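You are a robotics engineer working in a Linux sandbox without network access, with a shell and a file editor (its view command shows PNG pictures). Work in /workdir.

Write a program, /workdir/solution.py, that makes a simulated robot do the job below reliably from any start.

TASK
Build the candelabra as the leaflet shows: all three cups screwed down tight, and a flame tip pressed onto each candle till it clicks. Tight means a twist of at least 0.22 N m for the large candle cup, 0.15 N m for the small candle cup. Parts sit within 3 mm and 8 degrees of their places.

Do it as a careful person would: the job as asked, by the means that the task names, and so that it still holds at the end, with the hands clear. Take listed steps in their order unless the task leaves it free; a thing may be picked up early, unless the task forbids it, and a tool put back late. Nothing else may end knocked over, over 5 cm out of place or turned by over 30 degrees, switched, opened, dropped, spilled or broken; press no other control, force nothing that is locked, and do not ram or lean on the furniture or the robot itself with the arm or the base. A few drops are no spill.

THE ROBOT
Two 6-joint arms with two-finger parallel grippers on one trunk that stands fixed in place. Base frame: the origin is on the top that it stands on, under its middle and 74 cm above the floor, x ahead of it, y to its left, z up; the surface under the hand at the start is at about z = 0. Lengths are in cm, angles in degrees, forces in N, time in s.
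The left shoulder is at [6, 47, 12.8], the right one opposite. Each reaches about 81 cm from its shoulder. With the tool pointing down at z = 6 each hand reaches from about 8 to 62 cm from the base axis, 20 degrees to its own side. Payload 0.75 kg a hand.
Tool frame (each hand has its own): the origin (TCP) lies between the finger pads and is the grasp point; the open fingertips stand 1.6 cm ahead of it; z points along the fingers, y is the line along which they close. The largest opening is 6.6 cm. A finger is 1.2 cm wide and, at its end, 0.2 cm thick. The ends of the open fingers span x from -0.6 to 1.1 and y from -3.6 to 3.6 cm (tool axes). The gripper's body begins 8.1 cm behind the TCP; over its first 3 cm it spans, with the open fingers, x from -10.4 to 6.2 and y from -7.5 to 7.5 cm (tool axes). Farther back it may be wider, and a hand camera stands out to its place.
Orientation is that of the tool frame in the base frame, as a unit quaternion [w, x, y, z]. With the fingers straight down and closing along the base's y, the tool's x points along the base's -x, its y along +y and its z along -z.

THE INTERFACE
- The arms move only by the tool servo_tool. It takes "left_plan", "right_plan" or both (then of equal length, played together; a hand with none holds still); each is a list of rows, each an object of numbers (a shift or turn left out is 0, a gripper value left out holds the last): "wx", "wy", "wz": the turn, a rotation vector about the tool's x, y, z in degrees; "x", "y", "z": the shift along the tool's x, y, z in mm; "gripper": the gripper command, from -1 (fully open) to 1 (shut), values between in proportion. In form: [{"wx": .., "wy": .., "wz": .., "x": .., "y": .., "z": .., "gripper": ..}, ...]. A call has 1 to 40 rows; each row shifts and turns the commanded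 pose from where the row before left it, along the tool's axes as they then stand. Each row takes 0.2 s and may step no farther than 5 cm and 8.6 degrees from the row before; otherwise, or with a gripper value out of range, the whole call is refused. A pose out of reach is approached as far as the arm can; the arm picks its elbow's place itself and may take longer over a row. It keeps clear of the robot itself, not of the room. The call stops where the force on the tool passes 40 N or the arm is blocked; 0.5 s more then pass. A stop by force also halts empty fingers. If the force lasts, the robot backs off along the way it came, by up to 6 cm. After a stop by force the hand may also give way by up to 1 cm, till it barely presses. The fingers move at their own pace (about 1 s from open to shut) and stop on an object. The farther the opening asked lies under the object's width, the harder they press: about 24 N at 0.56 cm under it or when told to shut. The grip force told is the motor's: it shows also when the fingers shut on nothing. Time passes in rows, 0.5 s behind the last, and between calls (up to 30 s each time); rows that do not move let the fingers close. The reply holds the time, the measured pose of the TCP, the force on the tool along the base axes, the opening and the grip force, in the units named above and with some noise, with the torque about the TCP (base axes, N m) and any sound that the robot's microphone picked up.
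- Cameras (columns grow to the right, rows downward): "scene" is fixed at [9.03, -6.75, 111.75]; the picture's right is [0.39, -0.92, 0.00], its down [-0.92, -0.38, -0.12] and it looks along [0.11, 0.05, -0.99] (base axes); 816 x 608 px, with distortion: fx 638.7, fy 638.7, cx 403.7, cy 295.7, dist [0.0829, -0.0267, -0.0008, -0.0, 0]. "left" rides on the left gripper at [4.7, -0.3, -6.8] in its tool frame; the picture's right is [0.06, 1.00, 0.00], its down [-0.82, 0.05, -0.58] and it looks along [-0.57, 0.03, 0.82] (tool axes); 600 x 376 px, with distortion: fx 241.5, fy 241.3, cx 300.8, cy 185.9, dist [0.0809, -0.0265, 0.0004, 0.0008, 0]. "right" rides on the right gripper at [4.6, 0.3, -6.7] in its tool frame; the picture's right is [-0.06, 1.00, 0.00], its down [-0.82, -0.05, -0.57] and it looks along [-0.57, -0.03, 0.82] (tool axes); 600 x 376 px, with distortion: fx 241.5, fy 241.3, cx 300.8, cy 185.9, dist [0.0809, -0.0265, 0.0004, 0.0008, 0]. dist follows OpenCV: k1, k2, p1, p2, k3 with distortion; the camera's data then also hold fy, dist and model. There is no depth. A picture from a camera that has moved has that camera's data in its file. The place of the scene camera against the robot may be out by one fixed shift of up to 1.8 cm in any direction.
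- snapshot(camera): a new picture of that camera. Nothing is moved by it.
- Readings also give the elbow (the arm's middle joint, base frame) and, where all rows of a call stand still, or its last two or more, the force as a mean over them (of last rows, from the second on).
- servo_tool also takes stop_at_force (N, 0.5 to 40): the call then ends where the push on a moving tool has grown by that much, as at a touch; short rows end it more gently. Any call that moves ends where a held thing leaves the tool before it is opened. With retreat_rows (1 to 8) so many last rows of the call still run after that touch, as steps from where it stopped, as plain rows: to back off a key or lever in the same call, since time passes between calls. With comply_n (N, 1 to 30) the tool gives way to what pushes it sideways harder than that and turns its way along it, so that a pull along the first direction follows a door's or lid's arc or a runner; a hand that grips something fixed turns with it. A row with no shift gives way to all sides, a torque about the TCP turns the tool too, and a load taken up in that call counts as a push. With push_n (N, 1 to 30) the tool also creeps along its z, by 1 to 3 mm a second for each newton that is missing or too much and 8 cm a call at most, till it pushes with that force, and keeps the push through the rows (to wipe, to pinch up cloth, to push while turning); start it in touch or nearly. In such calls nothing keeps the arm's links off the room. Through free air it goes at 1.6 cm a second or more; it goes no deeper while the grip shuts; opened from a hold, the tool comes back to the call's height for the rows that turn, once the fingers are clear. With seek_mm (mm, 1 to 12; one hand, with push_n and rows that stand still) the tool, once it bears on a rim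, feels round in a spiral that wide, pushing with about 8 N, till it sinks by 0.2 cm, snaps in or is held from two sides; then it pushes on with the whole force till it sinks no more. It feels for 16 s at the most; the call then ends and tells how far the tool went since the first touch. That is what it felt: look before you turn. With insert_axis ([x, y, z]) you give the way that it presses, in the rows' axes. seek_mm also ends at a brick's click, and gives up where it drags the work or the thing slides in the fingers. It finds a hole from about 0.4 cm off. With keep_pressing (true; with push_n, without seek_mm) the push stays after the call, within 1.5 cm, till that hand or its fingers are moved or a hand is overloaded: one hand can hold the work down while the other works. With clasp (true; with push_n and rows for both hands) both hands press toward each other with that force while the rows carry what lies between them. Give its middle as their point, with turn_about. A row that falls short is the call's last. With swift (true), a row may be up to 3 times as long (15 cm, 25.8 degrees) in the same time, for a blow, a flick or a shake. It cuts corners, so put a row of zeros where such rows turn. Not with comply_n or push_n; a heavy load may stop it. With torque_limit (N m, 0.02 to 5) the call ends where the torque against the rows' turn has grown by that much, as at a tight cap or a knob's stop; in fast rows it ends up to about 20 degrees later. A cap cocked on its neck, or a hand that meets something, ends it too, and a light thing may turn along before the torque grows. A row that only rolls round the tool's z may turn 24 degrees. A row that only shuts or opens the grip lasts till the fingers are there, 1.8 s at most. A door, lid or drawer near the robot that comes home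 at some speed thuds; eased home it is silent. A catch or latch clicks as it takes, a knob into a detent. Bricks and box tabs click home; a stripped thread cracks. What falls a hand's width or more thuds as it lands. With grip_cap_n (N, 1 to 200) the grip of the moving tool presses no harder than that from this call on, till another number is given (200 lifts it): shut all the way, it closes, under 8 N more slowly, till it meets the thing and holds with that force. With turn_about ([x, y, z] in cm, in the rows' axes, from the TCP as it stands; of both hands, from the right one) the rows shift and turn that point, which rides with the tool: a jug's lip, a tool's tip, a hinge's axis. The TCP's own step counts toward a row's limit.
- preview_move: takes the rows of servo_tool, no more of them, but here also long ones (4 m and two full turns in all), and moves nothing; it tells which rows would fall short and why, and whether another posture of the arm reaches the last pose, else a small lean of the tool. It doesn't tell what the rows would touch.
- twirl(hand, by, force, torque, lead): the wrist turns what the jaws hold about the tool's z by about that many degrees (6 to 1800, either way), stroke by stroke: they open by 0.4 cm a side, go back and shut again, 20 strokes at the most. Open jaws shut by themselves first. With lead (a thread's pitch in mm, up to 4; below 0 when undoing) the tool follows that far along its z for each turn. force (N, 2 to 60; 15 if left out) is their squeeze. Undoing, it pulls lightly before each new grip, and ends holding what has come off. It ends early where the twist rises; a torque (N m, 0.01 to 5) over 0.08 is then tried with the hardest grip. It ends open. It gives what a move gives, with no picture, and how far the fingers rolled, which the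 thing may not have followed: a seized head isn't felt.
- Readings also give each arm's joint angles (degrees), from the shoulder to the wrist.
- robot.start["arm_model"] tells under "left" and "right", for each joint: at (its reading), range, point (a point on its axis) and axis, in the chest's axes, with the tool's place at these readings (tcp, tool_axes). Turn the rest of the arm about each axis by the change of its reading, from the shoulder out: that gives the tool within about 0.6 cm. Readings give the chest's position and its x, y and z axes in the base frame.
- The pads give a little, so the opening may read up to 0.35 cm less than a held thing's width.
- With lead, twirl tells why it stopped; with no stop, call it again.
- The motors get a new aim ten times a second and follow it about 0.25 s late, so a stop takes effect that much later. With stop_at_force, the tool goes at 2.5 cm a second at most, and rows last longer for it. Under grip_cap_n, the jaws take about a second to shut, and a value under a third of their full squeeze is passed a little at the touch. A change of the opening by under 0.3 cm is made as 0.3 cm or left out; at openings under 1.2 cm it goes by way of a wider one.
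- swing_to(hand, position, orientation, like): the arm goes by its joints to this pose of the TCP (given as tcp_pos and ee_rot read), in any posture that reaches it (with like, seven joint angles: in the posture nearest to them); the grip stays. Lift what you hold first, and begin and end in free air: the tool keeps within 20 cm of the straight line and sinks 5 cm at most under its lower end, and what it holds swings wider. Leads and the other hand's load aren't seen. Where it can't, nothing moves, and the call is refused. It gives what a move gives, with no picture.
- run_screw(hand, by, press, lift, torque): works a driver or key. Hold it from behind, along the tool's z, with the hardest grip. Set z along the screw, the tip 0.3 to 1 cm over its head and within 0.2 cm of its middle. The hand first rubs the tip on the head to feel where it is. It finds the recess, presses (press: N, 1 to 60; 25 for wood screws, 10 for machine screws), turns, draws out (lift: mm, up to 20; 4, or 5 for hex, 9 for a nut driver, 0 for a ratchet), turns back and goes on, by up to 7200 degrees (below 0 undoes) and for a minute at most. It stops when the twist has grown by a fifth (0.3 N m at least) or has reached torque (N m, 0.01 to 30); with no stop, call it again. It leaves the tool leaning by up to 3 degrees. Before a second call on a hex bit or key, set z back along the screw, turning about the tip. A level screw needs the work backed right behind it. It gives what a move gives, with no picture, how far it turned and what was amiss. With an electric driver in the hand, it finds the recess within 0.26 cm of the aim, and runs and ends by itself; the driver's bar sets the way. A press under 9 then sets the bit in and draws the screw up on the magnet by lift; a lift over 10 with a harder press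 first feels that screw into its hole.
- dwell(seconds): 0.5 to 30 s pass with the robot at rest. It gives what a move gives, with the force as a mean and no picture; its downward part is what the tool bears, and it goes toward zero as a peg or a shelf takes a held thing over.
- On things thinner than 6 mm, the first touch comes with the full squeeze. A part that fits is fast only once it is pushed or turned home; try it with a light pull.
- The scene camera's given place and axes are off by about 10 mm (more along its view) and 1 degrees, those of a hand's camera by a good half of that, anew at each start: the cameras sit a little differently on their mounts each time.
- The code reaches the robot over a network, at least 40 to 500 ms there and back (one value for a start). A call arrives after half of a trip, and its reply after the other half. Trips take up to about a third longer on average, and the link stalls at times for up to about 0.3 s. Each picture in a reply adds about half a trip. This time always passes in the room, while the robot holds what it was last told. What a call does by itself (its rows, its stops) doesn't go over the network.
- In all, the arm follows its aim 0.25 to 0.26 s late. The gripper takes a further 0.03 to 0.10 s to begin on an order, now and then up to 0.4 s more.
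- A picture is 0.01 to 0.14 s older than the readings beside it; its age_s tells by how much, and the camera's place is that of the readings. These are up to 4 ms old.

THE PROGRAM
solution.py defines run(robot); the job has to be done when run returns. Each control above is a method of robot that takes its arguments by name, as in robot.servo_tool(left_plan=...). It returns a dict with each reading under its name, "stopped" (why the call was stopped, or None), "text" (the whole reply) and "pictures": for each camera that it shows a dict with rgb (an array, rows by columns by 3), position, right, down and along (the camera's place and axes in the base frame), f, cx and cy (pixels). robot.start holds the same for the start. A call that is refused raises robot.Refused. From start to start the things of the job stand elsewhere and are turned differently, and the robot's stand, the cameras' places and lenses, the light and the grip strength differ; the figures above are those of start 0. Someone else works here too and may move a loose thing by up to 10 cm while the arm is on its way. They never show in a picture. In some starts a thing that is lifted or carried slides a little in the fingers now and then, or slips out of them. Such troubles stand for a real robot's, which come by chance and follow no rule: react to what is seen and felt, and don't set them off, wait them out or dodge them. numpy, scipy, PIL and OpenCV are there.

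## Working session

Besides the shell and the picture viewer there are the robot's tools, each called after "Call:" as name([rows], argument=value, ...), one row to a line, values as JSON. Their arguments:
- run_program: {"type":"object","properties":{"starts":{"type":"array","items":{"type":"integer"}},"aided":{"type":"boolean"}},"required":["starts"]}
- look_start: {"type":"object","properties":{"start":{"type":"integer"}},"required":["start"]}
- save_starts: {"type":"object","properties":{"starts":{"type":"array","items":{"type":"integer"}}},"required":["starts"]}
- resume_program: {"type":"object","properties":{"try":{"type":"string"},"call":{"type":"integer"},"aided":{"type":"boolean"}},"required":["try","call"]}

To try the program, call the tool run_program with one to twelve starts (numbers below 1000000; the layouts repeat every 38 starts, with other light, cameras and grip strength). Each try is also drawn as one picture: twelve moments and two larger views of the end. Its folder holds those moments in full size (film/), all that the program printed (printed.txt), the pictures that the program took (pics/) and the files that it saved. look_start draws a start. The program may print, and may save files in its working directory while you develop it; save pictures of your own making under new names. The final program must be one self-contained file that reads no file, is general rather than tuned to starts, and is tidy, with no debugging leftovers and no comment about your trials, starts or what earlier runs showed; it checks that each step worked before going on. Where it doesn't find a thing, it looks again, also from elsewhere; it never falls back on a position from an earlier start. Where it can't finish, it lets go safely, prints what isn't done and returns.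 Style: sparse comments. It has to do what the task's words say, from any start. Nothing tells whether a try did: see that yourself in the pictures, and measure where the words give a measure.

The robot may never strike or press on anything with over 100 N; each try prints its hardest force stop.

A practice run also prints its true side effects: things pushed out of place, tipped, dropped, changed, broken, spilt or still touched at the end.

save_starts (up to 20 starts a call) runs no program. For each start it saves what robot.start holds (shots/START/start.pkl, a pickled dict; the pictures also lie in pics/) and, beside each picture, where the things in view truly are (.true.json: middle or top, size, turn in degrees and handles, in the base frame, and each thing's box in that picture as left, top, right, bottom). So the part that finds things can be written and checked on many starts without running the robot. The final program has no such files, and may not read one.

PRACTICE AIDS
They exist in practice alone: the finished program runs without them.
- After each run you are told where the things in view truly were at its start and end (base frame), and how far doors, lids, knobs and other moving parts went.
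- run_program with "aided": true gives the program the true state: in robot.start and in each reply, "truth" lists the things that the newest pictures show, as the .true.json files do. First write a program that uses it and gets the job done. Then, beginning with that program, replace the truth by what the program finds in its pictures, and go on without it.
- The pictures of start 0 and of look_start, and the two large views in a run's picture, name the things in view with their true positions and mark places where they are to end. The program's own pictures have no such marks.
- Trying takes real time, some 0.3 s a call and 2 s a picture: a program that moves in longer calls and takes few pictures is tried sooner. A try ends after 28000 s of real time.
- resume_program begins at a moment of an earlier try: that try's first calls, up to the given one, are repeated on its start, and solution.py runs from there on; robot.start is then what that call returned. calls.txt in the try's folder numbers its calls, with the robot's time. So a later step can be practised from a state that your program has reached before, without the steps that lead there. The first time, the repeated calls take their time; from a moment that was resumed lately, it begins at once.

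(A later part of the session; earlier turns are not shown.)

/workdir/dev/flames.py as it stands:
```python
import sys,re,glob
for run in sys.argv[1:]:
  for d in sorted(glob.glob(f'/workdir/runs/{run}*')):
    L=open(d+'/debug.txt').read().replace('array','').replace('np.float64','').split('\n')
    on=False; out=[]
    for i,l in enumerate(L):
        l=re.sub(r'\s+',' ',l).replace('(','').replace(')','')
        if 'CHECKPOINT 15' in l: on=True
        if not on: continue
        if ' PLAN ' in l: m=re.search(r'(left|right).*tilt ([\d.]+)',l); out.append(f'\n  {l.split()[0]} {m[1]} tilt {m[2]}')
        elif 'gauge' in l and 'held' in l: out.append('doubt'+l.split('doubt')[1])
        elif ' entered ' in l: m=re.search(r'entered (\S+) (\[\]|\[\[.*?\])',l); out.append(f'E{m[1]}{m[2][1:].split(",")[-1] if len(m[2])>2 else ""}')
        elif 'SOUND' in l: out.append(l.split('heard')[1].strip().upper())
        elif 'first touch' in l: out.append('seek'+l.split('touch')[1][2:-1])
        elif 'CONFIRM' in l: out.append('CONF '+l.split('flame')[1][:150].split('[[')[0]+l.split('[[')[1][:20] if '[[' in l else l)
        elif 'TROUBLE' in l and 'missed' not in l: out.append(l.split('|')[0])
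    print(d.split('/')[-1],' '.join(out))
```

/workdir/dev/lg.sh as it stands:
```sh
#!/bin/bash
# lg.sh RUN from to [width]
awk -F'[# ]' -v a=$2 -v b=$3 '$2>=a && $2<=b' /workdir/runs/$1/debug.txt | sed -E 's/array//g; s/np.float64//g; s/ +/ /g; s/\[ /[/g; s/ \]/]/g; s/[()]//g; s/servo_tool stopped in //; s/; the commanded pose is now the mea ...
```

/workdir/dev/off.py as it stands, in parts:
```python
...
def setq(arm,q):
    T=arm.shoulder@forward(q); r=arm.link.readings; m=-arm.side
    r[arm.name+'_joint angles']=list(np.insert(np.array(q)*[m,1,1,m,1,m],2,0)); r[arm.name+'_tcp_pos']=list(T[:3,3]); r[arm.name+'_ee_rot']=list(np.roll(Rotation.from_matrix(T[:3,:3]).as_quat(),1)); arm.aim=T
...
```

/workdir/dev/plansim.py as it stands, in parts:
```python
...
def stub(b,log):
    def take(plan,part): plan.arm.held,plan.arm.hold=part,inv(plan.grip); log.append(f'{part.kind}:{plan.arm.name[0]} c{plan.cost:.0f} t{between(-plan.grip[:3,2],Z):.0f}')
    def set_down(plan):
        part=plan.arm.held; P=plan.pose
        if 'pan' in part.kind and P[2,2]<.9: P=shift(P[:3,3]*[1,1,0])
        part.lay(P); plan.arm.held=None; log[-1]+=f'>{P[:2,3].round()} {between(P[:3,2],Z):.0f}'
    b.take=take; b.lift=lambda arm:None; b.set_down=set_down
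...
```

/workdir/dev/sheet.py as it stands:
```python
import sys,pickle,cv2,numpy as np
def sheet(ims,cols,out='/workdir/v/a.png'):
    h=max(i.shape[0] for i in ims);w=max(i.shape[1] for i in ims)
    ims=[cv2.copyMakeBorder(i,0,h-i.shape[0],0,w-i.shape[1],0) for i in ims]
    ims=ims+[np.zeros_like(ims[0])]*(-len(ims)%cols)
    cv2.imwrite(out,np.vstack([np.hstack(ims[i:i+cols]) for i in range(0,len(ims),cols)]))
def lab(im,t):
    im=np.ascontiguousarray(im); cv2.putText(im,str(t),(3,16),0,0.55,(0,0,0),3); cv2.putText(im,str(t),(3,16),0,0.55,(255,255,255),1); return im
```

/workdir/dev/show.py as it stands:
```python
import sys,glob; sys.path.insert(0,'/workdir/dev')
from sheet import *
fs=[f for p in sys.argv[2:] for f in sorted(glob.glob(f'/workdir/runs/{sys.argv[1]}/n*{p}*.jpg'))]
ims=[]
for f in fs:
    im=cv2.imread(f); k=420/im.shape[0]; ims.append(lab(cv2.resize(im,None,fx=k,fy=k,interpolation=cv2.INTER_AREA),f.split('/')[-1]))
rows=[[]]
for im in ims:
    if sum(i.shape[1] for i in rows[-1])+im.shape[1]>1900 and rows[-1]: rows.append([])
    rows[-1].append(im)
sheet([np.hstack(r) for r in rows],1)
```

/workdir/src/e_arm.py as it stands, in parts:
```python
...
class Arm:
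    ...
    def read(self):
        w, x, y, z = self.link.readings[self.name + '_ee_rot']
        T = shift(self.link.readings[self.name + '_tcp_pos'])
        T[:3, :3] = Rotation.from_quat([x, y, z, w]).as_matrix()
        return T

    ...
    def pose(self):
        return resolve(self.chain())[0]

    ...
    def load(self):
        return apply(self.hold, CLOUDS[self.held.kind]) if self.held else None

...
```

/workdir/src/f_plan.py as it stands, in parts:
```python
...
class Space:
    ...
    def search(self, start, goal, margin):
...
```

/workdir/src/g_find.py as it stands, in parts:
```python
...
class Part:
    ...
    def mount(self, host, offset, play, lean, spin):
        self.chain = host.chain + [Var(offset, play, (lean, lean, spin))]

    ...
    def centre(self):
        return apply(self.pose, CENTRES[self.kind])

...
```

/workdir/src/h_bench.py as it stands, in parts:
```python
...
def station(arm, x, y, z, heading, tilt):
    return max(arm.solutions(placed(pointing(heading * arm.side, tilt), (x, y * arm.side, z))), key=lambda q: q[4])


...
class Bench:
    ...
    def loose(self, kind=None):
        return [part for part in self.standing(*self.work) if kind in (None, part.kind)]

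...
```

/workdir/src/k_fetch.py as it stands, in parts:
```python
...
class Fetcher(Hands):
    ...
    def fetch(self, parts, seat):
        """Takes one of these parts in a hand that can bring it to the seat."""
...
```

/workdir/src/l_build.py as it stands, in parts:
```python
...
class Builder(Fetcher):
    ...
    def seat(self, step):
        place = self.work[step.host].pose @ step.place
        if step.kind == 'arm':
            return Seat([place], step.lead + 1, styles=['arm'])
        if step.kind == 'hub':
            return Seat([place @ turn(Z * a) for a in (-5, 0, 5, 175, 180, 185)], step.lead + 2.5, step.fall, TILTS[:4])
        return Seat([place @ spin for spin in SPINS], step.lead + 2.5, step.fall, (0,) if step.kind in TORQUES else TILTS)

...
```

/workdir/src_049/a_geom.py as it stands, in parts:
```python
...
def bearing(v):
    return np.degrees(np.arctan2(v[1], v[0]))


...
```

```bash
cd /workdir; cat > dev/t1.py <<'E'
import sys; sys.path.insert(0,'/workdir/dev')
from plansim import *
for ck in sys.argv[1:]:
    b=load(ck); log=[]; stub(b,log)
    for a in b.arms: setq(a,station(a,*REST))
    print(ck,'site',b.site[:3,3].round(1),'hub',round(bearing(b.work[3].pose[:,0])),[(p.centre.round(1),p.pose[2,:3].round(2)) for p in b.loose('arm')])
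    while len(b.work)<9:
        step=STEPS[len(b.work)-1]; t=time.process_time()
        try:
            plan=b.fetch(b.loose('arm'),b.seat(step)); part=plan.arm.held; host=b.work[step.host]
            part.mount(host,inv(host.pose)@plan.pose,0.04,1,1.5); b.work.append(part); plan.arm.held=None
            print(' ok',log,round(time.process_time()-t)); log.clear()
        except Trouble as e: print(' FAIL',e,log,round(time.process_time()-t)); break
E
(python3 dev/t1.py 049_start111/ck_6.pkl 049_start111/ck_7.pkl > /tmp/o1 2>&1 &  python3 dev/t1.py 049_start153/ck_6.pkl 049_start153/ck_7.pkl 049_start114/ck_6.pkl > /tmp/o2 2>&1; wait); cat /tmp/o1 /tmp/o2
```

```text
049_start111/ck_6.pkl site [22.1 -9.1  0. ] hub 176 [(array([17.4, 20.6,  0.7]), array([ 0.06,  1.  , -0.02])), (array([39.1, -3.6,  0.7]), array([ 0.07,  1.  , -0.01]))]
 ok ['arm:r c6 t90>[ 13. -17.] 90', 'arm:r c4 t45'] 15
 ok ['arm:l c2 t55'] 0
049_start111/ck_7.pkl site [22.2 -9.   0. ] hub 177 [(array([39.1, -3.6,  0.7]), array([ 0.07,  1.  , -0.01]))]
 ok ['arm:r c6 t90>[21.  7.] 90', 'arm:l c2 t65'] 2
049_start153/ck_6.pkl site [20.4  9.   0. ] hub -26 [(array([31.7, 38.8,  0.7]), array([ 0.08,  1.  , -0.01])), (array([48.1, 20.9,  0.7]), array([ 0.08,  1.  , -0.02]))]
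 ok ['arm:l c2 t65'] 0
 FAIL neither hand can take the arm to its place ['flame:l c2 t15>[22. 30.] 0'] 64
049_start153/ck_7.pkl site [20.3  9.   0. ] hub -25 [(array([31.7, 38.8,  0.7]), array([ 0.08,  1.  , -0.01]))]
 FAIL neither hand can take the arm to its place ['flame:l c2 t15>[22. 30.] 0'] 69
049_start114/ck_6.pkl site [19.4 10.2  0. ] hub 179 [(array([20. , 36.2,  0.8]), array([ 0.1 ,  0.99, -0.01])), (array([49. , 14. ,  0.7]), array([ 0.09,  0.99, -0.05]))]
 ok ['arm:l c4 t100>[32. -6.] 91', 'arm:r c4 t80'] 14
 ok ['arm:l c3 t65'] 0
```

```bash
cd /workdir; grep -nE "CHECKPOINT|TROUBLE|PLAN|CONFIRM|site|STOP|SOUND" runs/049_start153/debug.txt | sed -E 's/array//g; s/np.float64//g; s/ +/ /g; s/\[ /[/g; s/ \]/]/g; s/[()]//g' | cut -c1-230 | head -60
```

```text
9:#50 CHECKPOINT survey cpu 61.76 t 131.7 17:15 MB 259
10:#50 site [21. 9. 0.] [20.55 17.06 0.] []
11:#50 PLAN foot [20.55 17.06 9.85] left True cost 0.45 tilt 25.0 fall 0.0 [21. 9. 0.] [-61. -19. 123. -5. 52. 18.] [-68. -5. 109. -2. 52. 10.]
18:#83 TROUBLE the foot has moved | resight < set_down < prepare < attempt
21:#91 site [21. 9. 0.] [20.2 17.09 0.] []
22:#91 PLAN foot [20.2 17.09 9.85] left True cost 0.45 tilt 25.0 fall 0.0 [21. 9. 0.] [-62. -19. 123. -5. 52. 17.] [-68. -5. 109. -2. 52. 10.]
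29:#125 CHECKPOINT 0 cpu 67.91 t 243.0 17:17 MB 259
30:#125 PLAN vase [35.01 6.7 2.4] right True cost 3.26 tilt 55.0 fall 0.0 [20.79 8.88 3.] [47. 50. 64. 60. 63. -101.] [60. 40. 77. 63. 61. -104.]
48:#213 CONFIRM vase 0.73 [0.01 -0.01 0.04 0.04 -0.07 -0.] [20.75 8.83 5.53] [[20.6, 9.0, 5.4], 173.0, 0] [[20.6, 9.0, 9.9], -34.0, 0]
49:#214 CHECKPOINT 1 cpu 73.13 t 374.4 17:19 MB 259
50:#214 PLAN bead [37.54 -5.48 1.] left True cost 3.07 tilt 35.0 fall 1.0 [20.74 8.84 7.89] [-56. 39. 79. -20. 31. 36.] [-54. 23. 91. -29. 85. 123.]
61:#285 CONFIRM bead 0.72 [0. -0. 0.03 0.01 0.37 -0.] [20.77 8.99 8.9] [[20.6, 9.0, 8.8], 0.0, 0] [[20.6, 9.0, 9.9], -34.0, 0]
62:#286 CHECKPOINT 2 cpu 76.76 t 477.3 17:20 MB 259
63:#286 PLAN hub [26.54 30.76 1.38] left True cost 1.9 tilt 35.0 fall 0.0 [20.77 9. 9.87] [-63. 8. 132. 37. 64. -139.] [-80. -2. 121. 39. 40. -65.]
79:#347 CONFIRM hub 0.79 [-0.02 0.06 0.11 -0.01 -0.5 -0.] [20.65 9.09 11.23] [[20.3, 9.1, 11.2], 153.0, 0] [[20.3, 9.0, 9.9], -37.0, 0]
80:#348 CHECKPOINT 3 cpu 81.92 t 581.0 17:21 MB 259
81:#348 PLAN upper column [28.2 -6.25 2.8] left True cost 1.12 tilt 35.0 fall 0.0 [20.65 9.02 12.49] [-56. 46. 61. -35. 70. 91.] [-70. -9. 120. 5. 36. -4.]
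90:#390 STOP servo_tool stopped in row 2 left hand: it sank and bears again, or is held from two sides; the commanded pose is now the measured one
99:#407 CONFIRM upper column 0.75 [-0. 0.01 0.06 -0.31 -0.04 -0.] [20.49 8.8 15.46] [[20.3, 8.9, 15.4], 98.0, 0] [[20.3, 9.0, 9.9], -37.0, 0]
100:#408 CHECKPOINT 4 cpu 87.47 t 677.5 17:23 MB 259
101:#408 PLAN large pan [33.64 -27.66 2.56] right True cost 1.72 tilt 25.0 fall 0.0 [20.52 8.76 18.2] [52. 9. 121. -31. 56. -64.] [72. 27. 59. 11. 70. 153.]
113:#464 CONFIRM large pan 0.65 [-0.02 0.02 0.01 0.29 1.61 0.] [20.58 8.73 18.82] [[20.2, 8.9, 18.8], 42.0, 0] [[20.3, 9.0, 9.9], -37.0, 0]
114:#465 CHECKPOINT 5 cpu 91.57 t 766.5 17:24 MB 259
115:#465 PLAN large cup [18.9 34.34 1.7] left True cost 1.01 tilt 0.0 fall 0.0 [20.6 8.75 18.67] [-46. -19. 151. 2. 49. 30.] [-70. 10. 79. 2. 92. -17.]
135:#554 STOP servo_tool stopped in row 16 left hand: the torque grew by the amount asked; the commanded pose is now the measured one
153:#585 CONFIRM large cup 0.75 [0.02 0.01 0.02 -0.45 0.16 0.] [20.43 8.98 20.42] [[20.1, 9.0, 20.3], 177.0, 0] [[20.1, 9.0, 9.9], -35.0, 0]
154:#586 CHECKPOINT 6 cpu 98.62 t 990.8 17:31 MB 259
155:#586 PLAN arm [48.11 20.86 0.69] left True cost 2.49 tilt 65.0 fall 0.0 [21.98 8.26 10.24] [-42. 24. 103. 27. 33. -59.] [-40. 15. 109. -73. 66. -63.]
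192:#652 CONFIRM arm 0.76 [-0.06 -0.01 0. 0.07 1.66 0.77] [24.95 6.86 13.52] [[24.7, 6.9, 13.5], -25.0, 1] [[20.1, 9.0, 9.9], -35.0, 0]
193:#653 CHECKPOINT 7 cpu 104.37 t 1092.3 17:33 MB 259
194:#653 PLAN flame [34.06 31.88 3.7] left aside cost 1.6 tilt 15.0 fall 0.0 [22. 30. 0.] [-20. 1. 129. -17. 47. -96.] [-37. -12. 150. -19. 36. -109.]
201:#689 TROUBLE neither hand can take the arm to its place | make_room < fetch < bring < fit < attempt
205:#696 TROUBLE neither hand can take the arm to its place | make_room < fetch < bring < fit < attempt
209:#702 TROUBLE neither hand can take the arm to its place | make_room < fetch < bring < fit < attempt
212:#708 TROUBLE neither hand can take the arm to its place | make_room < fetch < bring < fit < attempt
216:#714 TROUBLE neither hand can take the arm to its place | make_room < fetch < bring < fit < attempt
219:#720 TROUBLE neither hand can take the arm to its place | make_room < fetch < bring < fit < attempt
222:#726 TROUBLE neither hand can take the arm to its place | make_room < fetch < bring < fit < attempt
225:#732 TROUBLE neither hand can take the arm to its place | make_room < fetch < bring < fit < attempt
229:#738 TROUBLE neither hand can take the arm to its place | make_room < fetch < bring < fit < attempt
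232:#744 TROUBLE neither hand can take the arm to its place | make_room < fetch < bring < fit < attempt
```

```bash
cd /workdir; dev/lg.sh 049_start153 50 125 260; dev/lg.sh 049_start153 286 347 260; ls runs/049_start153 | head -40
```

```text
#50 CHECKPOINT survey cpu 61.76 t 131.7 17:15 MB 259
#50 site [21. 9. 0.] [20.55 17.06 0.] []
#50 PLAN foot [20.55 17.06 9.85] left True cost 0.45 tilt 25.0 fall 0.0 [21. 9. 0.] [-61. -19. 123. -5. 52. 18.] [-68. -5. 109. -2. 52. 10.]
#52 resight foot 0.83 [20.6 16.89 9.85] tilt 0.13 [[20.3, 17.1, 9.9], -38.0, 0]
#56 resight foot 0.83 [20.58 16.9 9.85] tilt 0.17 [[20.3, 17.1, 9.9], -38.0, 0]
#63 reached -0.09 [0.03, 0.03, 0.09], [0.11, -0.08, 0.27]
#70 hold foot [0.53 0.69 0.66 0.73 0.52 0.78 0.77] open 0.73 [-0.14 0. 0.01 -0.07 -2.66 0.03]
#72 hold foot [0.84 0.84 0.81 0.83 0.81 0.8 0.78] open 0.73 [0.06 -0. -0. 0.03 -0.2 -0.01]
#83 resight foot 0.79 [21.29 8.3 9.85] tilt 0.18 [[21.0, 8.5, 9.9], -39.0, 0]
#83 TROUBLE the foot has moved | resight < set_down < prepare < attempt
#91 review foot 0.36 [21.11 8.47 9.85]
#91 FOUND [] missing []
#91 site [21. 9. 0.] [20.2 17.09 0.] []
#91 PLAN foot [20.2 17.09 9.85] left True cost 0.45 tilt 25.0 fall 0.0 [21. 9. 0.] [-62. -19. 123. -5. 52. 17.] [-68. -5. 109. -2. 52. 10.]
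#93 resight foot 0.81 [20.27 16.89 9.85] tilt 0.13 [[20.0, 17.1, 9.9], -35.0, 0]
#97 resight foot 0.8 [20.27 17. 9.85] tilt 0.12 [[20.0, 17.1, 9.9], -35.0, 0]
#104 reached -0.0 [0.02, 0.05, -0.02], [-0.07, 0.11, -0.04]
#111 hold foot [0.54 0.79 0.79 0.66 0.8 0.8 0.78] open 0.76 [-0.1 0. -0.17 -0.02 -2.35 0.01]
#113 hold foot [0.81 0.8 0.78 0.79 0.53 0.77 0.75] open 0.76 [0.01 -0. -0.02 0.03 -0.01 -0.01]
#124 resight foot 0.81 [20.8 8.86 9.85] tilt 0.13 [[20.6, 9.0, 9.9], -34.0, 0]
#125 CHECKPOINT 0 cpu 67.91 t 243.0 17:17 MB 259
#125 PLAN vase [35.01 6.7 2.4] right True cost 3.26 tilt 55.0 fall 0.0 [20.79 8.88 3.] [47. 50. 64. 60. 63. -101.] [60. 40. 77. 63. 61. -104.]
#286 CHECKPOINT 2 cpu 76.76 t 477.3 17:20 MB 259
#286 PLAN hub [26.54 30.76 1.38] left True cost 1.9 tilt 35.0 fall 0.0 [20.77 9. 9.87] [-63. 8. 132. 37. 64. -139.] [-80. -2. 121. 39. 40. -65.]
#289 resight hub 0.89 [26.7 30.89 1.38] tilt 0.06 [[26.3, 30.7, 1.4], -95.0, 0]
#292 resight hub 0.85 [26.68 30.83 1.38] tilt 0.03 [[26.3, 30.7, 1.4], -95.0, 0]
#299 reached -0.12 [0.01, -0.08, 0.1], [0.02, 0.07, -0.24]
#306 hold hub [0.57 0.55 0.56 0.4 0.33 0.52 0.5] open 5.31 [-0.08 0.03 0.07 -0.26 0.04 0.16]
#309 hold hub [0.61 0.61 0.3 0.33 0.36 0.56 0.55] open 5.31 [-0. -0.01 0.01 0.11 -0.03 -0.07]
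#315 hold hub [0.61 0.61 0.34 0.21 0.18 0.58 0.56] open 5.31 [0. -0.02 -0. 0.14 -0.01 -0.07]
#315 gauge b0 v0 f80 foot [-0.09 0.03 0.16 0.01 0.16 0.01] held [0.61, 0.61] [-0. 0.01 0.01 -0.04 -0.03 0.01] doubt [0.24 0.21 0.31]
#328 entered 0.01 [[20.3, 9.2, 21.1], 170.0, 2] [[20.6, 9.0, 9.9], -34.0, 0]
#329 REPLY None {'time': 553.0, 'the left tool went since the first touch': [0.31, -0.2, -7.07]}
#329 entered 7.07 [[20.6, 9.0, 14.0], 170.0, 3] [[20.6, 9.0, 9.9], -34.0, 0]
#334 stuck 0.27 [2.2, -7.6, 6.0]
#335 down -0.02
#343 gauge h63 b64 v53 f75 foot [-0.06 0.12 0.04 0.46 0.37 -0.44]
#343 gauge h83 b72 v54 f74 foot [0.01 -0.01 0. 0.27 0.43 1.96]
#347 gauge h79 b60 v42 f76 foot [-0.03 0.12 -0.06 -0.17 0.42 0.66]
#347 CONFIRM hub 0.79 [-0.02 0.06 0.11 -0.01 -0.5 -0.] [20.65 9.09 11.23] [[20.3, 9.1, 11.2], 153.0, 0] [[20.3, 9.0, 9.9], -37.0, 0]
calls.txt
ck_0.pkl
ck_1.pkl
ck_2.pkl
ck_3.pkl
ck_4.pkl
ck_5.pkl
ck_6.pkl
ck_7.pkl
ck_survey.pkl
debug.txt
film
film.png
log.pkl
n0049_found.jpg
n0052_see_foot.jpg
n0056_see_foot.jpg
n0070_hold_foot.jpg
n0072_hold_foot.jpg
n0083_see_foot.jpg
n0091_found.jpg
n0093_see_foot.jpg
n0097_see_foot.jpg
n0111_hold_foot.jpg
n0113_hold_foot.jpg
n0124_see_foot.jpg
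n0129_see_vase.jpg
n0133_see_vase.jpg
n0147_hold_vase.jpg
n0150_hold_vase.jpg
n0156_gauge_vase.jpg
n0156_hold_vase.jpg
n0213_gauge_work.jpg
n0218_see_bead.jpg
n0222_see_bead.jpg
n0236_hold_bead.jpg
n0239_hold_bead.jpg
n0245_gauge_bead.jpg
n0245_hold_bead.jpg
n0285_gauge_work.jpg
```

```bash
cd /workdir; sed -n '78,92p;326,344p' runs/049_start153/calls.txt | cut -c1-200; cat runs/049_start153/printed.txt | head -20; python3 dev/show.py 049_start153 n0083 n0091
```

```text
78 172.6 s servo_tool
79 173.8 s servo_tool
80 175.5 s servo_tool
81 176.9 s servo_tool
82 178.4 s servo_tool
83 178.7 s snapshot
84 180.7 s servo_tool
85 182.9 s servo_tool
86 185.3 s servo_tool
87 185.7 s snapshot
88 190.3 s servo_tool
89 190.7 s snapshot
90 194.9 s servo_tool
91 195.2 s snapshot
92 200.5 s servo_tool
326 538.3 s servo_tool
327 539.4 s servo_tool
328 540.5 s servo_tool
329 553.0 s servo_tool
330 554.3 s servo_tool
331 555.6 s servo_tool
332 556.8 s servo_tool
333 558.1 s servo_tool
334 559.1 s servo_tool
335 562.0 s servo_tool
336 563.3 s servo_tool
337 564.7 s servo_tool
338 566.4 s servo_tool
339 567.8 s servo_tool
340 569.2 s servo_tool
341 571.3 s servo_tool
342 572.4 s servo_tool
343 572.8 s snapshot
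344 574.4 s servo_tool
Trouble: the foot has moved.
Trouble: neither hand can take the arm to its place.
Trouble: neither hand can take the arm to its place.
Trouble: neither hand can take the arm to its place.
Trouble: neither hand can take the arm to its place.
Trouble: neither hand can take the arm to its place.
Trouble: neither hand can take the arm to its place.
Trouble: neither hand can take the arm to its place.
Trouble: neither hand can take the arm to its place.
Trouble: neither hand can take the arm to its place.
Trouble: neither hand can take the arm to its place.
Giving up: it went wrong too often. Not fitted: arm, small pan, small pan, small cup, small cup, candle, candle, candle, flame, flame, flame.Traceback (most recent call last):
  File "/workdir/dev/show.py", line 11, in <module>
    sheet([np.hstack(r) for r in rows],1)
           ~~~~~~~~~^^^
    return _nx.concatenate(arrs, 1, dtype=dtype, casting=casting)
           ~~~~~~~~~~~~~~~^^^^^^^^^^^^^^^^^^^^^^^^^^^^^^^^^^^^^^^
ValueError: need at least one array to concatenate
```

View /workdir/v/a.png

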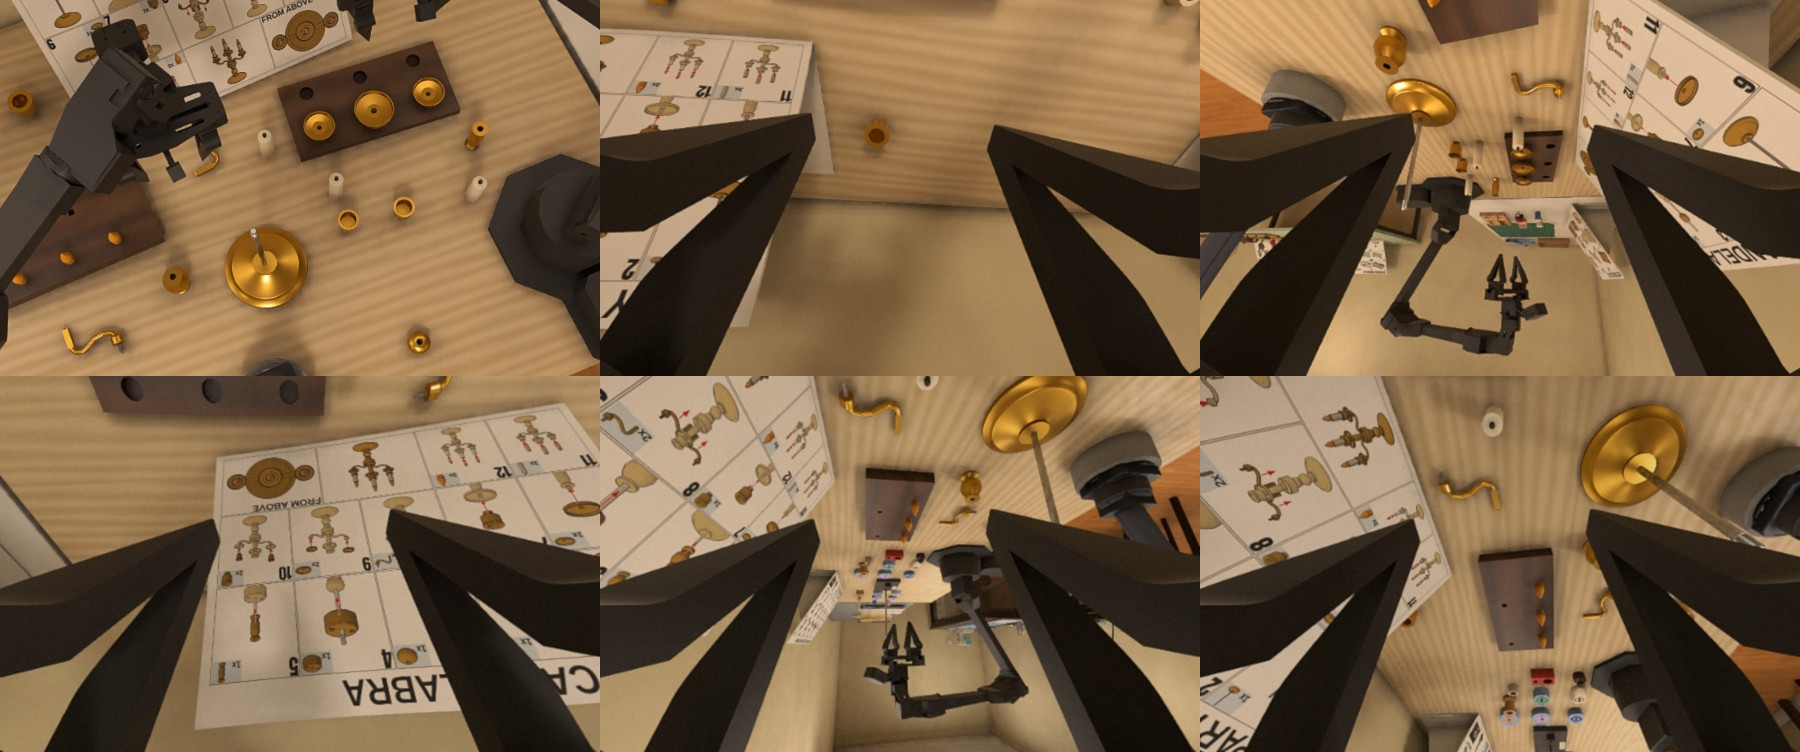

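```bash
cd /workdir; cat dev/show.py; python3 dev/show.py 049_start153 'n0083*' 'n0091*'
```

```text
import sys,glob; sys.path.insert(0,'/workdir/dev')
from sheet import *
fs=[f for p in sys.argv[2:] for f in sorted(glob.glob(f'/workdir/runs/{sys.argv[1]}/n*{p}*.jpg'))]
ims=[]
for f in fs:
    im=cv2.imread(f); k=420/im.shape[0]; ims.append(lab(cv2.resize(im,None,fx=k,fy=k,interpolation=cv2.INTER_AREA),f.split('/')[-1]))
rows=[[]]
for im in ims:
    if sum(i.shape[1] for i in rows[-1])+im.shape[1]>1900 and rows[-1]: rows.append([])
    rows[-1].append(im)
sheet([np.hstack(r) for r in rows],1)Traceback (most recent call last):
  File "/workdir/dev/show.py", line 11, in <module>
    sheet([np.hstack(r) for r in rows],1)
           ~~~~~~~~~^^^
    return _nx.concatenate(arrs, 1, dtype=dtype, casting=casting)
           ~~~~~~~~~~~~~~~^^^^^^^^^^^^^^^^^^^^^^^^^^^^^^^^^^^^^^^
ValueError: need at least one array to concatenate
```

View /workdir/v/a.png

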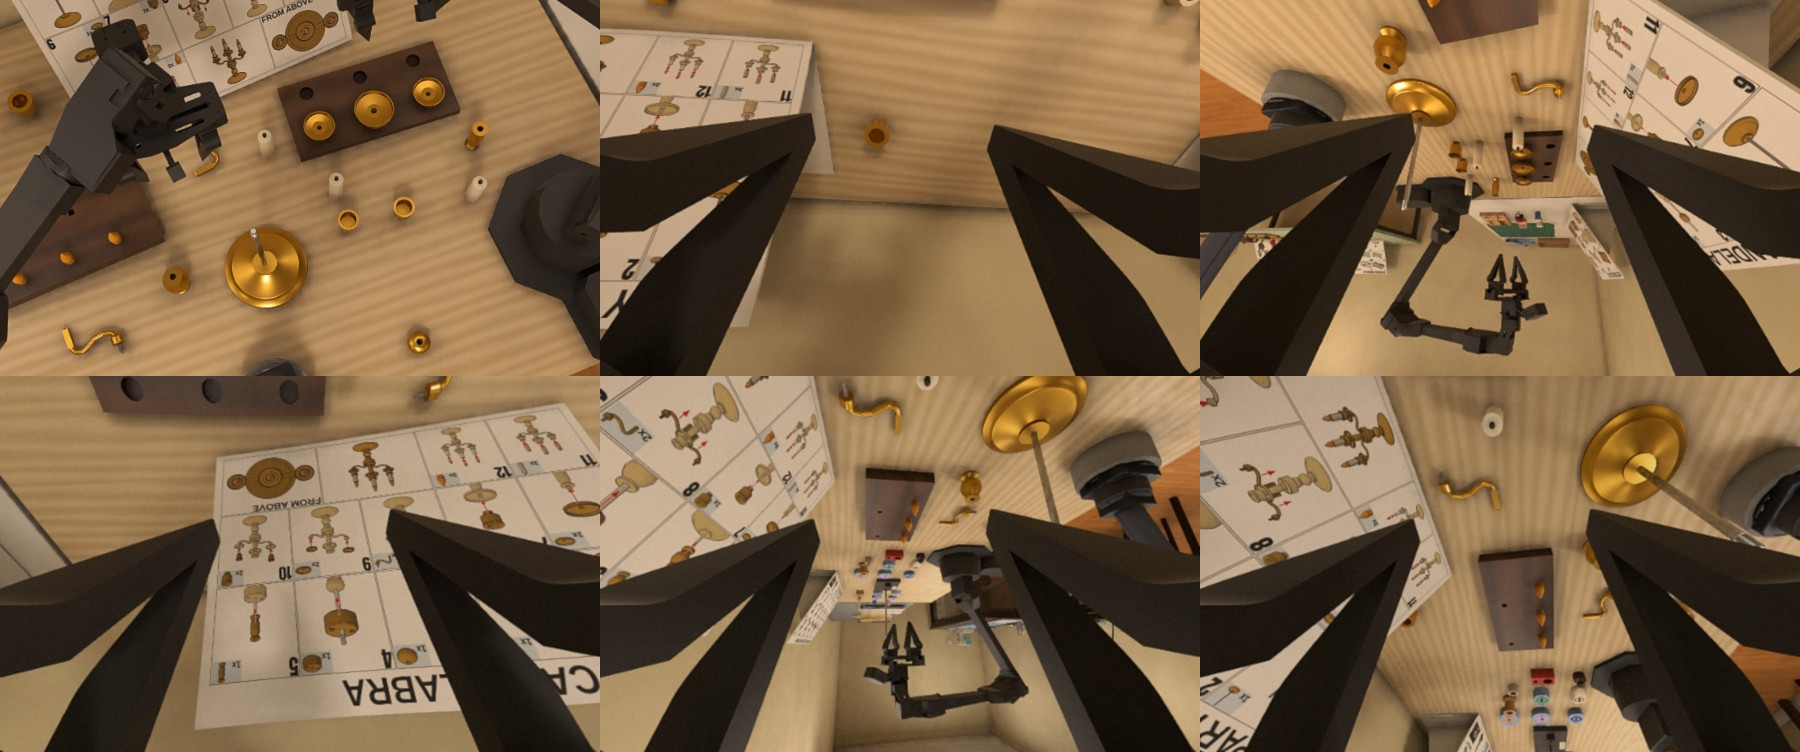

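```bash
cd /workdir; python3 dev/show.py 049_start153 0083 0091 && echo ok
```

```text
ok
```

View /workdir/v/a.png

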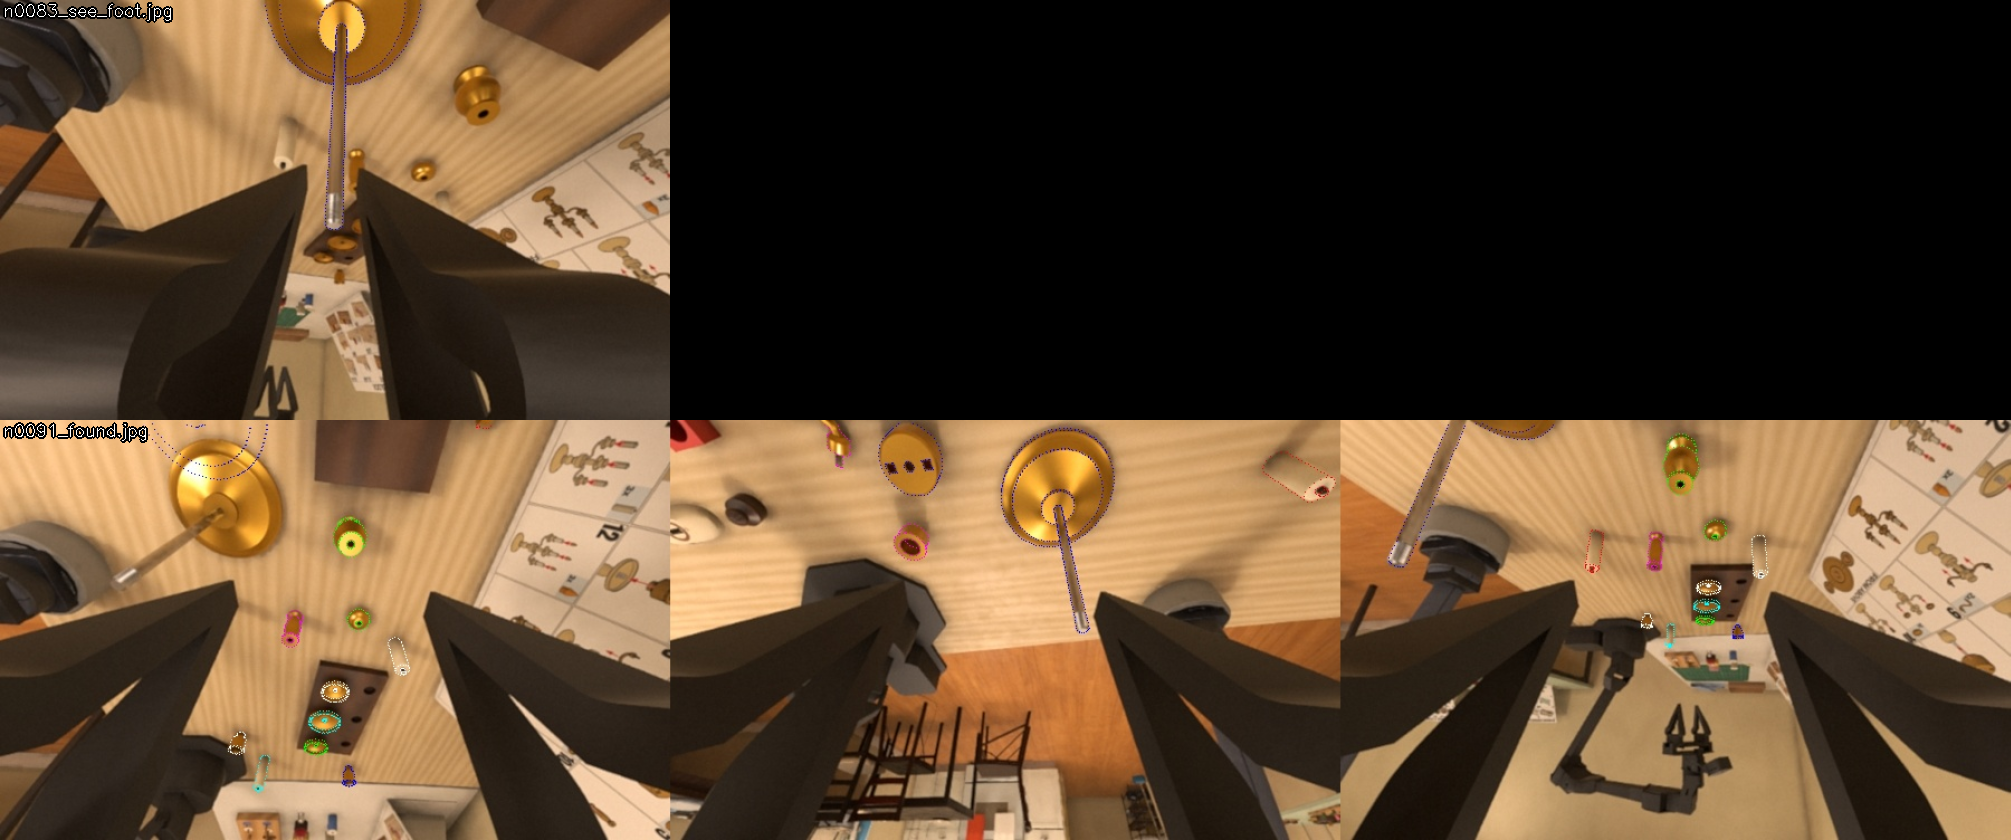

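```bash
cd /workdir; python3 - <<'E'
import re,glob
for d in sorted(glob.glob('runs/04[2-9]_*')):
    try: L=open(d+'/debug.txt').read().replace('array','').replace('np.float64','').replace('(','').replace(')','').split('\n')
    except: continue
    out=[]
    for l in L:
        m=re.search(r'CONFIRM (hub|arm) .*?\[\[.*?\], ([-\d.]+),',l)
        if m: out.append(f'{m[1]} {(float(m[2])+90)%180-90:.0f}')
        m=re.search(r' site \[(.*?)\]',l)
        if m: out.append('site '+' '.join(m[1].split()[:2]))
        m=re.search(r'CONFIRM (small cup|candle) .*?\] \[(.*?)\]',l)
        if m and m[1]=='small cup': out.append('cup '+','.join(f'{float(v):.0f}' for v in m[2].split()[:2]))
    if out: print(d[5:],*out,sep=' | ')
E
```

```text
042_start42 | site 20. -11. | hub 22 | arm 20 | arm 20 | cup 28,-9
042_start43 | site 22. -8. | site 20. -8. | hub 20 | arm 18 | arm 18 | arm 18 | cup 28,-6 | cup 12,-11
042_start48 | site 21. -9.
042_start56 | site 24. -10. | hub 9 | arm 9 | arm 9
042_start58 | site 21. -10. | hub 24 | arm 21 | arm 21 | cup 29,-7 | cup 14,-14
042_start61 | site 20.17 -11.74 | hub 14 | arm 11
042_start65 | site 22. 10. | hub -20 | arm -19 | arm -19 | cup 31,7 | cup 15,12
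042_start70 | site 19. -8. | hub 23 | arm 21 | arm 21 | cup 27,-6 | cup 12,-12
042_start72 | site 22. -10. | hub 37 | arm 35 | arm 35 | cup 29,-6 | cup 16,-15
042_start74 | site 22. 10. | hub -10 | arm -12 | arm -12
044_start76 | site 20. 10. | site 20. 10. | site 20. 10. | site 20. 10. | site 20. 10.
044_start79 | site 22. -10. | site 22.15 -10.63
044_start82 | site 22. -9.
044_start83 | site 21. -10. | site 21. -10. | site 21. -10. | site 21. -10. | site 21. -10. | site 21. -10. | site 21. -10. | site 21. -10. | site 21. -10. | site 21. -10.
044_start84 | site 19.14 8.31
044_start85 | site 22. -10. | site 22. -10. | site 22. -10. | site 22. -10. | site 22. -10. | site 22. -10. | site 22. -10. | site 22. -10. | site 22. -10. | site 22. -10.
044_start87 | site 22. -9.
044_start88 | site 22. -10. | site 22. -10. | site 22. -10.
044_start89 | site 21. 10.
044_start91 | site 24. -11.
046_start100 | site 23. -10. | hub 10 | arm 9 | arm 9 | cup 31,-9
046_start101 | site 21. 9. | hub 2 | arm 3 | arm 3 | cup 29,10 | cup 13,9
046_start102 | site 24. -12. | site 24. -12. | hub 8 | arm 7 | arm 7 | cup 32,-12 | cup 16,-14
046_start104 | site 23. -10. | hub 0 | arm -2 | arm -2 | cup 15,-10 | cup 31,-11
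046_start105 | site 24. -10. | site 24. -10. | hub -7 | arm -9 | arm -9 | cup 16,-9 | cup 32,-12
046_start106 | site 23. -11. | hub 4 | arm 3 | arm 3 | cup 31,-11 | cup 15,-12
046_start92 | site 23. -10. | hub -5 | arm -9 | arm -9 | cup 30,-11 | cup 14,-8
046_start93 | site 23. -9. | hub 10 | arm 8 | arm 8 | cup 15,-11 | cup 31,-9
046_start95 | site 22. 9. | hub 1 | arm 3 | arm 3 | cup 30,10 | cup 13,9
046_start97 | site 22. 8. | site 22. 8. | hub -10 | arm -10 | arm -10 | cup 14,9 | cup 30,7
046_start98 | site 23. -9. | hub 0 | arm -1 | arm -1 | cup 31,-10 | cup 15,-9
049_start107 | site 22. -12. | hub 1 | arm -1 | arm -1 | arm -1 | cup 14,-12 | cup 30,-13
049_start109 | site 23. 10. | site 23. 10. | site 23. 10. | site 23. 10. | site 23. 10. | site 23. 10.
049_start111 | site 22. -9. | hub -3 | arm -4
049_start113 | site 25. -13. | hub 9 | arm 9 | arm 9 | cup 33,-13 | cup 17,-15
049_start114 | site 20. 10. | hub -3
049_start117 | site 23. -10. | hub 3 | arm 3 | arm 3 | cup 31,-10 | cup 15,-11
049_start120 | site 23. -9. | hub 6 | arm 4 | arm 4 | cup 31,-8 | cup 15,-10
049_start121 | site 23. 10. | site 23. 10. | site 23. 10. | site 23. 10. | site 23. 10. | site 23. 10. | site 23. 10.
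049_start122 | site 23. 9. | hub 0 | arm 1 | arm 1 | cup 15,9 | cup 31,10
049_start123 | site 23. -10. | site 23. -10. | site 23. -10. | site 23. -10. | site 23. -10. | site 23. -10. | site 23. -10. | site 23. -10. | site 23. -10. | site 23. -10. | hub -1 | arm -2 | arm -2 | cup 15,-10 | cup 28,-6 | cup 28,-6 | cup 28,-6
049_start153 | site 21. 9. | site 21. 9. | hub -27 | arm -25
```

```bash
cd /workdir; for s in 107 113 117 120 122 123 114 111; do echo == $s; grep -E "TROUBLE|SOUND.*(thud|crack)|STOP.*(force|left the tool|block)" runs/049_start$s/debug.txt | grep -v "neither hand" | cut -c1-170; done; python3 dev/flames.py 049_start107 049_start113 049_start117 049_start12[023] | cut -c1-200
```

```text
== 107
#777 TROUBLE the small pan is not where it was | resight < take < fetch < bring < fit < attempt
#785 TROUBLE the small pan is not where it was | resight < take < fetch < bring < fit < attempt
#1290 TROUBLE the candelabra is not where it was | gauge < sight_seat < thread < bring < fit < attempt
== 113
#871 TROUBLE the small pan is not where it was | resight < take < fetch < bring < fit < attempt
#879 TROUBLE the small pan is not where it was | resight < take < fetch < bring < fit < attempt
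== 117
== 120
== 122
#822 TROUBLE the left arm does not follow its way | go < brace < thread < bring < fit < attempt
== 123
#108 STOP servo_tool stopped in row 6 (right hand): the force on the tool passed its limit at 40 N (the readings are from after the stop); the commanded pose is now the m
#108 TROUBLE the arm met something on its way | travel < <genexpr> < <genexpr> < go < set_down < prepare < attempt
#149 STOP servo_tool stopped in row 7 (right hand): the force on the tool passed its limit at 40 N (the readings are from after the stop); the commanded pose is now the m
#149 TROUBLE the arm met something on its way | travel < <genexpr> < <genexpr> < go < set_down < prepare < attempt
#191 STOP servo_tool stopped in row 7 (right hand): the force on the tool passed its limit at 40 N (the readings are from after the stop); the commanded pose is now the m
#191 TROUBLE the arm met something on its way | travel < <genexpr> < <genexpr> < go < set_down < prepare < attempt
#234 STOP servo_tool stopped in row 5 (right hand): the force on the tool passed its limit at 40 N (the readings are from after the stop); the commanded pose is now the m
#234 TROUBLE the arm met something on its way | travel < <genexpr> < <genexpr> < go < set_down < prepare < attempt
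#278 STOP servo_tool stopped in row 5 (right hand): the force on the tool passed its limit at 40 N (the readings are from after the stop); the commanded pose is now the m
#278 TROUBLE the arm met something on its way | travel < <genexpr> < <genexpr> < go < set_down < prepare < attempt
#322 STOP servo_tool stopped in row 5 (right hand): the force on the tool passed its limit at 40 N (the readings are from after the stop); the commanded pose is now the m
#322 TROUBLE the arm met something on its way | travel < <genexpr> < <genexpr> < go < set_down < prepare < attempt
#366 STOP servo_tool stopped in row 5 (right hand): the force on the tool passed its limit at 40 N (the readings are from after the stop); the commanded pose is now the m
#366 TROUBLE the arm met something on its way | travel < <genexpr> < <genexpr> < go < set_down < prepare < attempt
#410 STOP servo_tool stopped in row 5 (right hand): the force on the tool passed its limit at 40 N (the readings are from after the stop); the commanded pose is now the m
#410 TROUBLE the arm met something on its way | travel < <genexpr> < <genexpr> < go < set_down < prepare < attempt
#454 STOP servo_tool stopped in row 5 (right hand): the force on the tool passed its limit at 40 N (the readings are from after the stop); the commanded pose is now the m
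#454 TROUBLE the arm met something on its way | travel < <genexpr> < <genexpr> < go < set_down < prepare < attempt
#1495 TROUBLE the fingers missed the small cup | regrip < screw < fit < attempt
== 114
#342 TROUBLE the upper column slipped in the fingers | check_hold < lift < fetch < bring < fit < attempt
#661 TROUBLE the arm slipped in the fingers | check_hold < measure < plug < bring < fit < attempt
== 111
049_start107 
  #1436 left tilt 35.0 doubt [0.42 1.39 0.51] E-0.11 SNAP seek [0.03, -0.05, -0.55], 'heard': 'snap', 'stopped in row 2 left hand': 'it sank and bears again, or is held from two sides; the commanded p
  #1501 left tilt 45.0 doubt [0.56 1.92 0.53] E-0.06 SNAP seek [0.31, -0.52, -0.63], 'heard': 'snap', 'stopped in row 2 left hand': 'it sank and bears again, or is held from two sides; the commanded p
  #1565 left tilt 45.0 doubt [0.67 0.96 0.42] E-0.17 SNAP seek [0.09, -0.17, -0.55], 'heard': 'snap', 'stopped in row 2 left hand': 'it sank and bears again, or is held from two sides; the commanded p
049_start113 
  #1353 left tilt 55.0 doubt [1.06 2.13 0.65] E-0.16 SNAP seek [-0.35, 0.37, -0.47], 'heard': 'snap', 'stopped in row 2 left hand': 'it sank and bears again, or is held from two sides; the commanded p
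  #1419 left tilt 45.0 doubt [0.52 1.58 0.54] E-0.03 SNAP seek [0.05, 0.22, -0.55], 'heard': 'snap', 'stopped in row 2 left hand': 'it sank and bears again, or is held from two sides; the commanded po
  #1484 left tilt 55.0 doubt [1.17 1.39 0.44] E-0.22 SNAP seek [-0.14, 0.34, -0.51], 'heard': 'snap', 'stopped in row 2 left hand': 'it sank and bears again, or is held from two sides; the commanded p
049_start117 
  #1348 left tilt 45.0 doubt [1.01 2.07 0.64] E-0.11 3.7] SNAP seek [-0.21, -0.1, -0.53], 'heard': 'snap', 'stopped in row 2 left hand': 'it sank and bears again, or is held from two sides; the comman
  #1413 left tilt 35.0 doubt [0.46 1.37 0.5 ] E0.0 3.7] SNAP seek [-0.17, -0.13, -0.57], 'heard': 'snap', 'stopped in row 2 left hand': 'it sank and bears again, or is held from two sides; the command
  #1474 left tilt 45.0 doubt [0.93 1.16 0.42] E-0.18 28.5] SNAP seek [0.09, -0.37, -0.54], 'heard': 'snap', 'stopped in row 2 left hand': 'it sank and bears again, or is held from two sides; the comma
049_start120 
  #1279 left tilt 45.0 doubt [1.02 2.11 0.64] E-0.1 SNAP seek [0.01, 0.15, -0.57], 'heard': 'snap', 'stopped in row 2 left hand': 'it sank and bears again, or is held from two sides; the commanded pos
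  #1342 left tilt 35.0 doubt [0.64 1.28 0.7 ] E0.06 SNAP seek [-0.16, -0.23, -0.62], 'heard': 'snap', 'stopped in row 2 left hand': 'it sank and bears again, or is held from two sides; the commanded p
  #1402 left tilt 45.0 doubt [0.61 0.93 0.38] E-0.13 SNAP seek [-0.12, 0.03, -0.57], 'heard': 'snap', 'stopped in row 2 left hand': 'it sank and bears again, or is held from two sides; the commanded p
049_start122 
  #1418 left tilt 15.0 doubt [0.52 1.1 0.59] E0.23 25.4] SNAP seek [0.19, -0.19, -0.47], 'heard': 'snap', 'stopped in row 2 left hand': 'it sank and bears again, or is held from two sides; the command
  #1482 left tilt 15.0 doubt [0.46 0.99 0.51] E0.07 25.0] SNAP seek [0.26, -0.34, -0.6], 'heard': 'snap', 'stopped in row 2 left hand': 'it sank and bears again, or is held from two sides; the command
  #1544 left tilt 25.0 doubt [0.63 0.66 0.64] E0.04 25.0] SNAP seek [-0.03, -0.44, -0.58], 'heard': 'snap', 'stopped in row 2 left hand': 'it sank and bears again, or is held from two sides; the comma
049_start123 
  #1773 right tilt 55.0 doubt [1.22 1.04 0.49] E-0.01 SNAP seek [-0.12, 0.46, -0.51], 'heard': 'snap', 'stops so far': '9, the hardest at 40 N', 'stopped in row 2 right hand': 'it sank and bears again
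  #1837 left tilt 35.0 doubt [0.99 0.78 0.43] E-0.11 SNAP seek [0.25, -0.31, -0.51], 'heard': 'snap', 'stops so far': '9, the hardest at 40 N', 'stopped in row 2 left hand': 'it sank and bears again, 
  #1904 left tilt 45.0 doubt [1.19 0.93 0.47] E-0.28 SNAP seek [0.23, -0.44, -0.54], 'heard': 'snap', 'stops so far': '9, the hardest at 40 N', 'stopped in row 2 left hand': 'it sank and bears again, 
```

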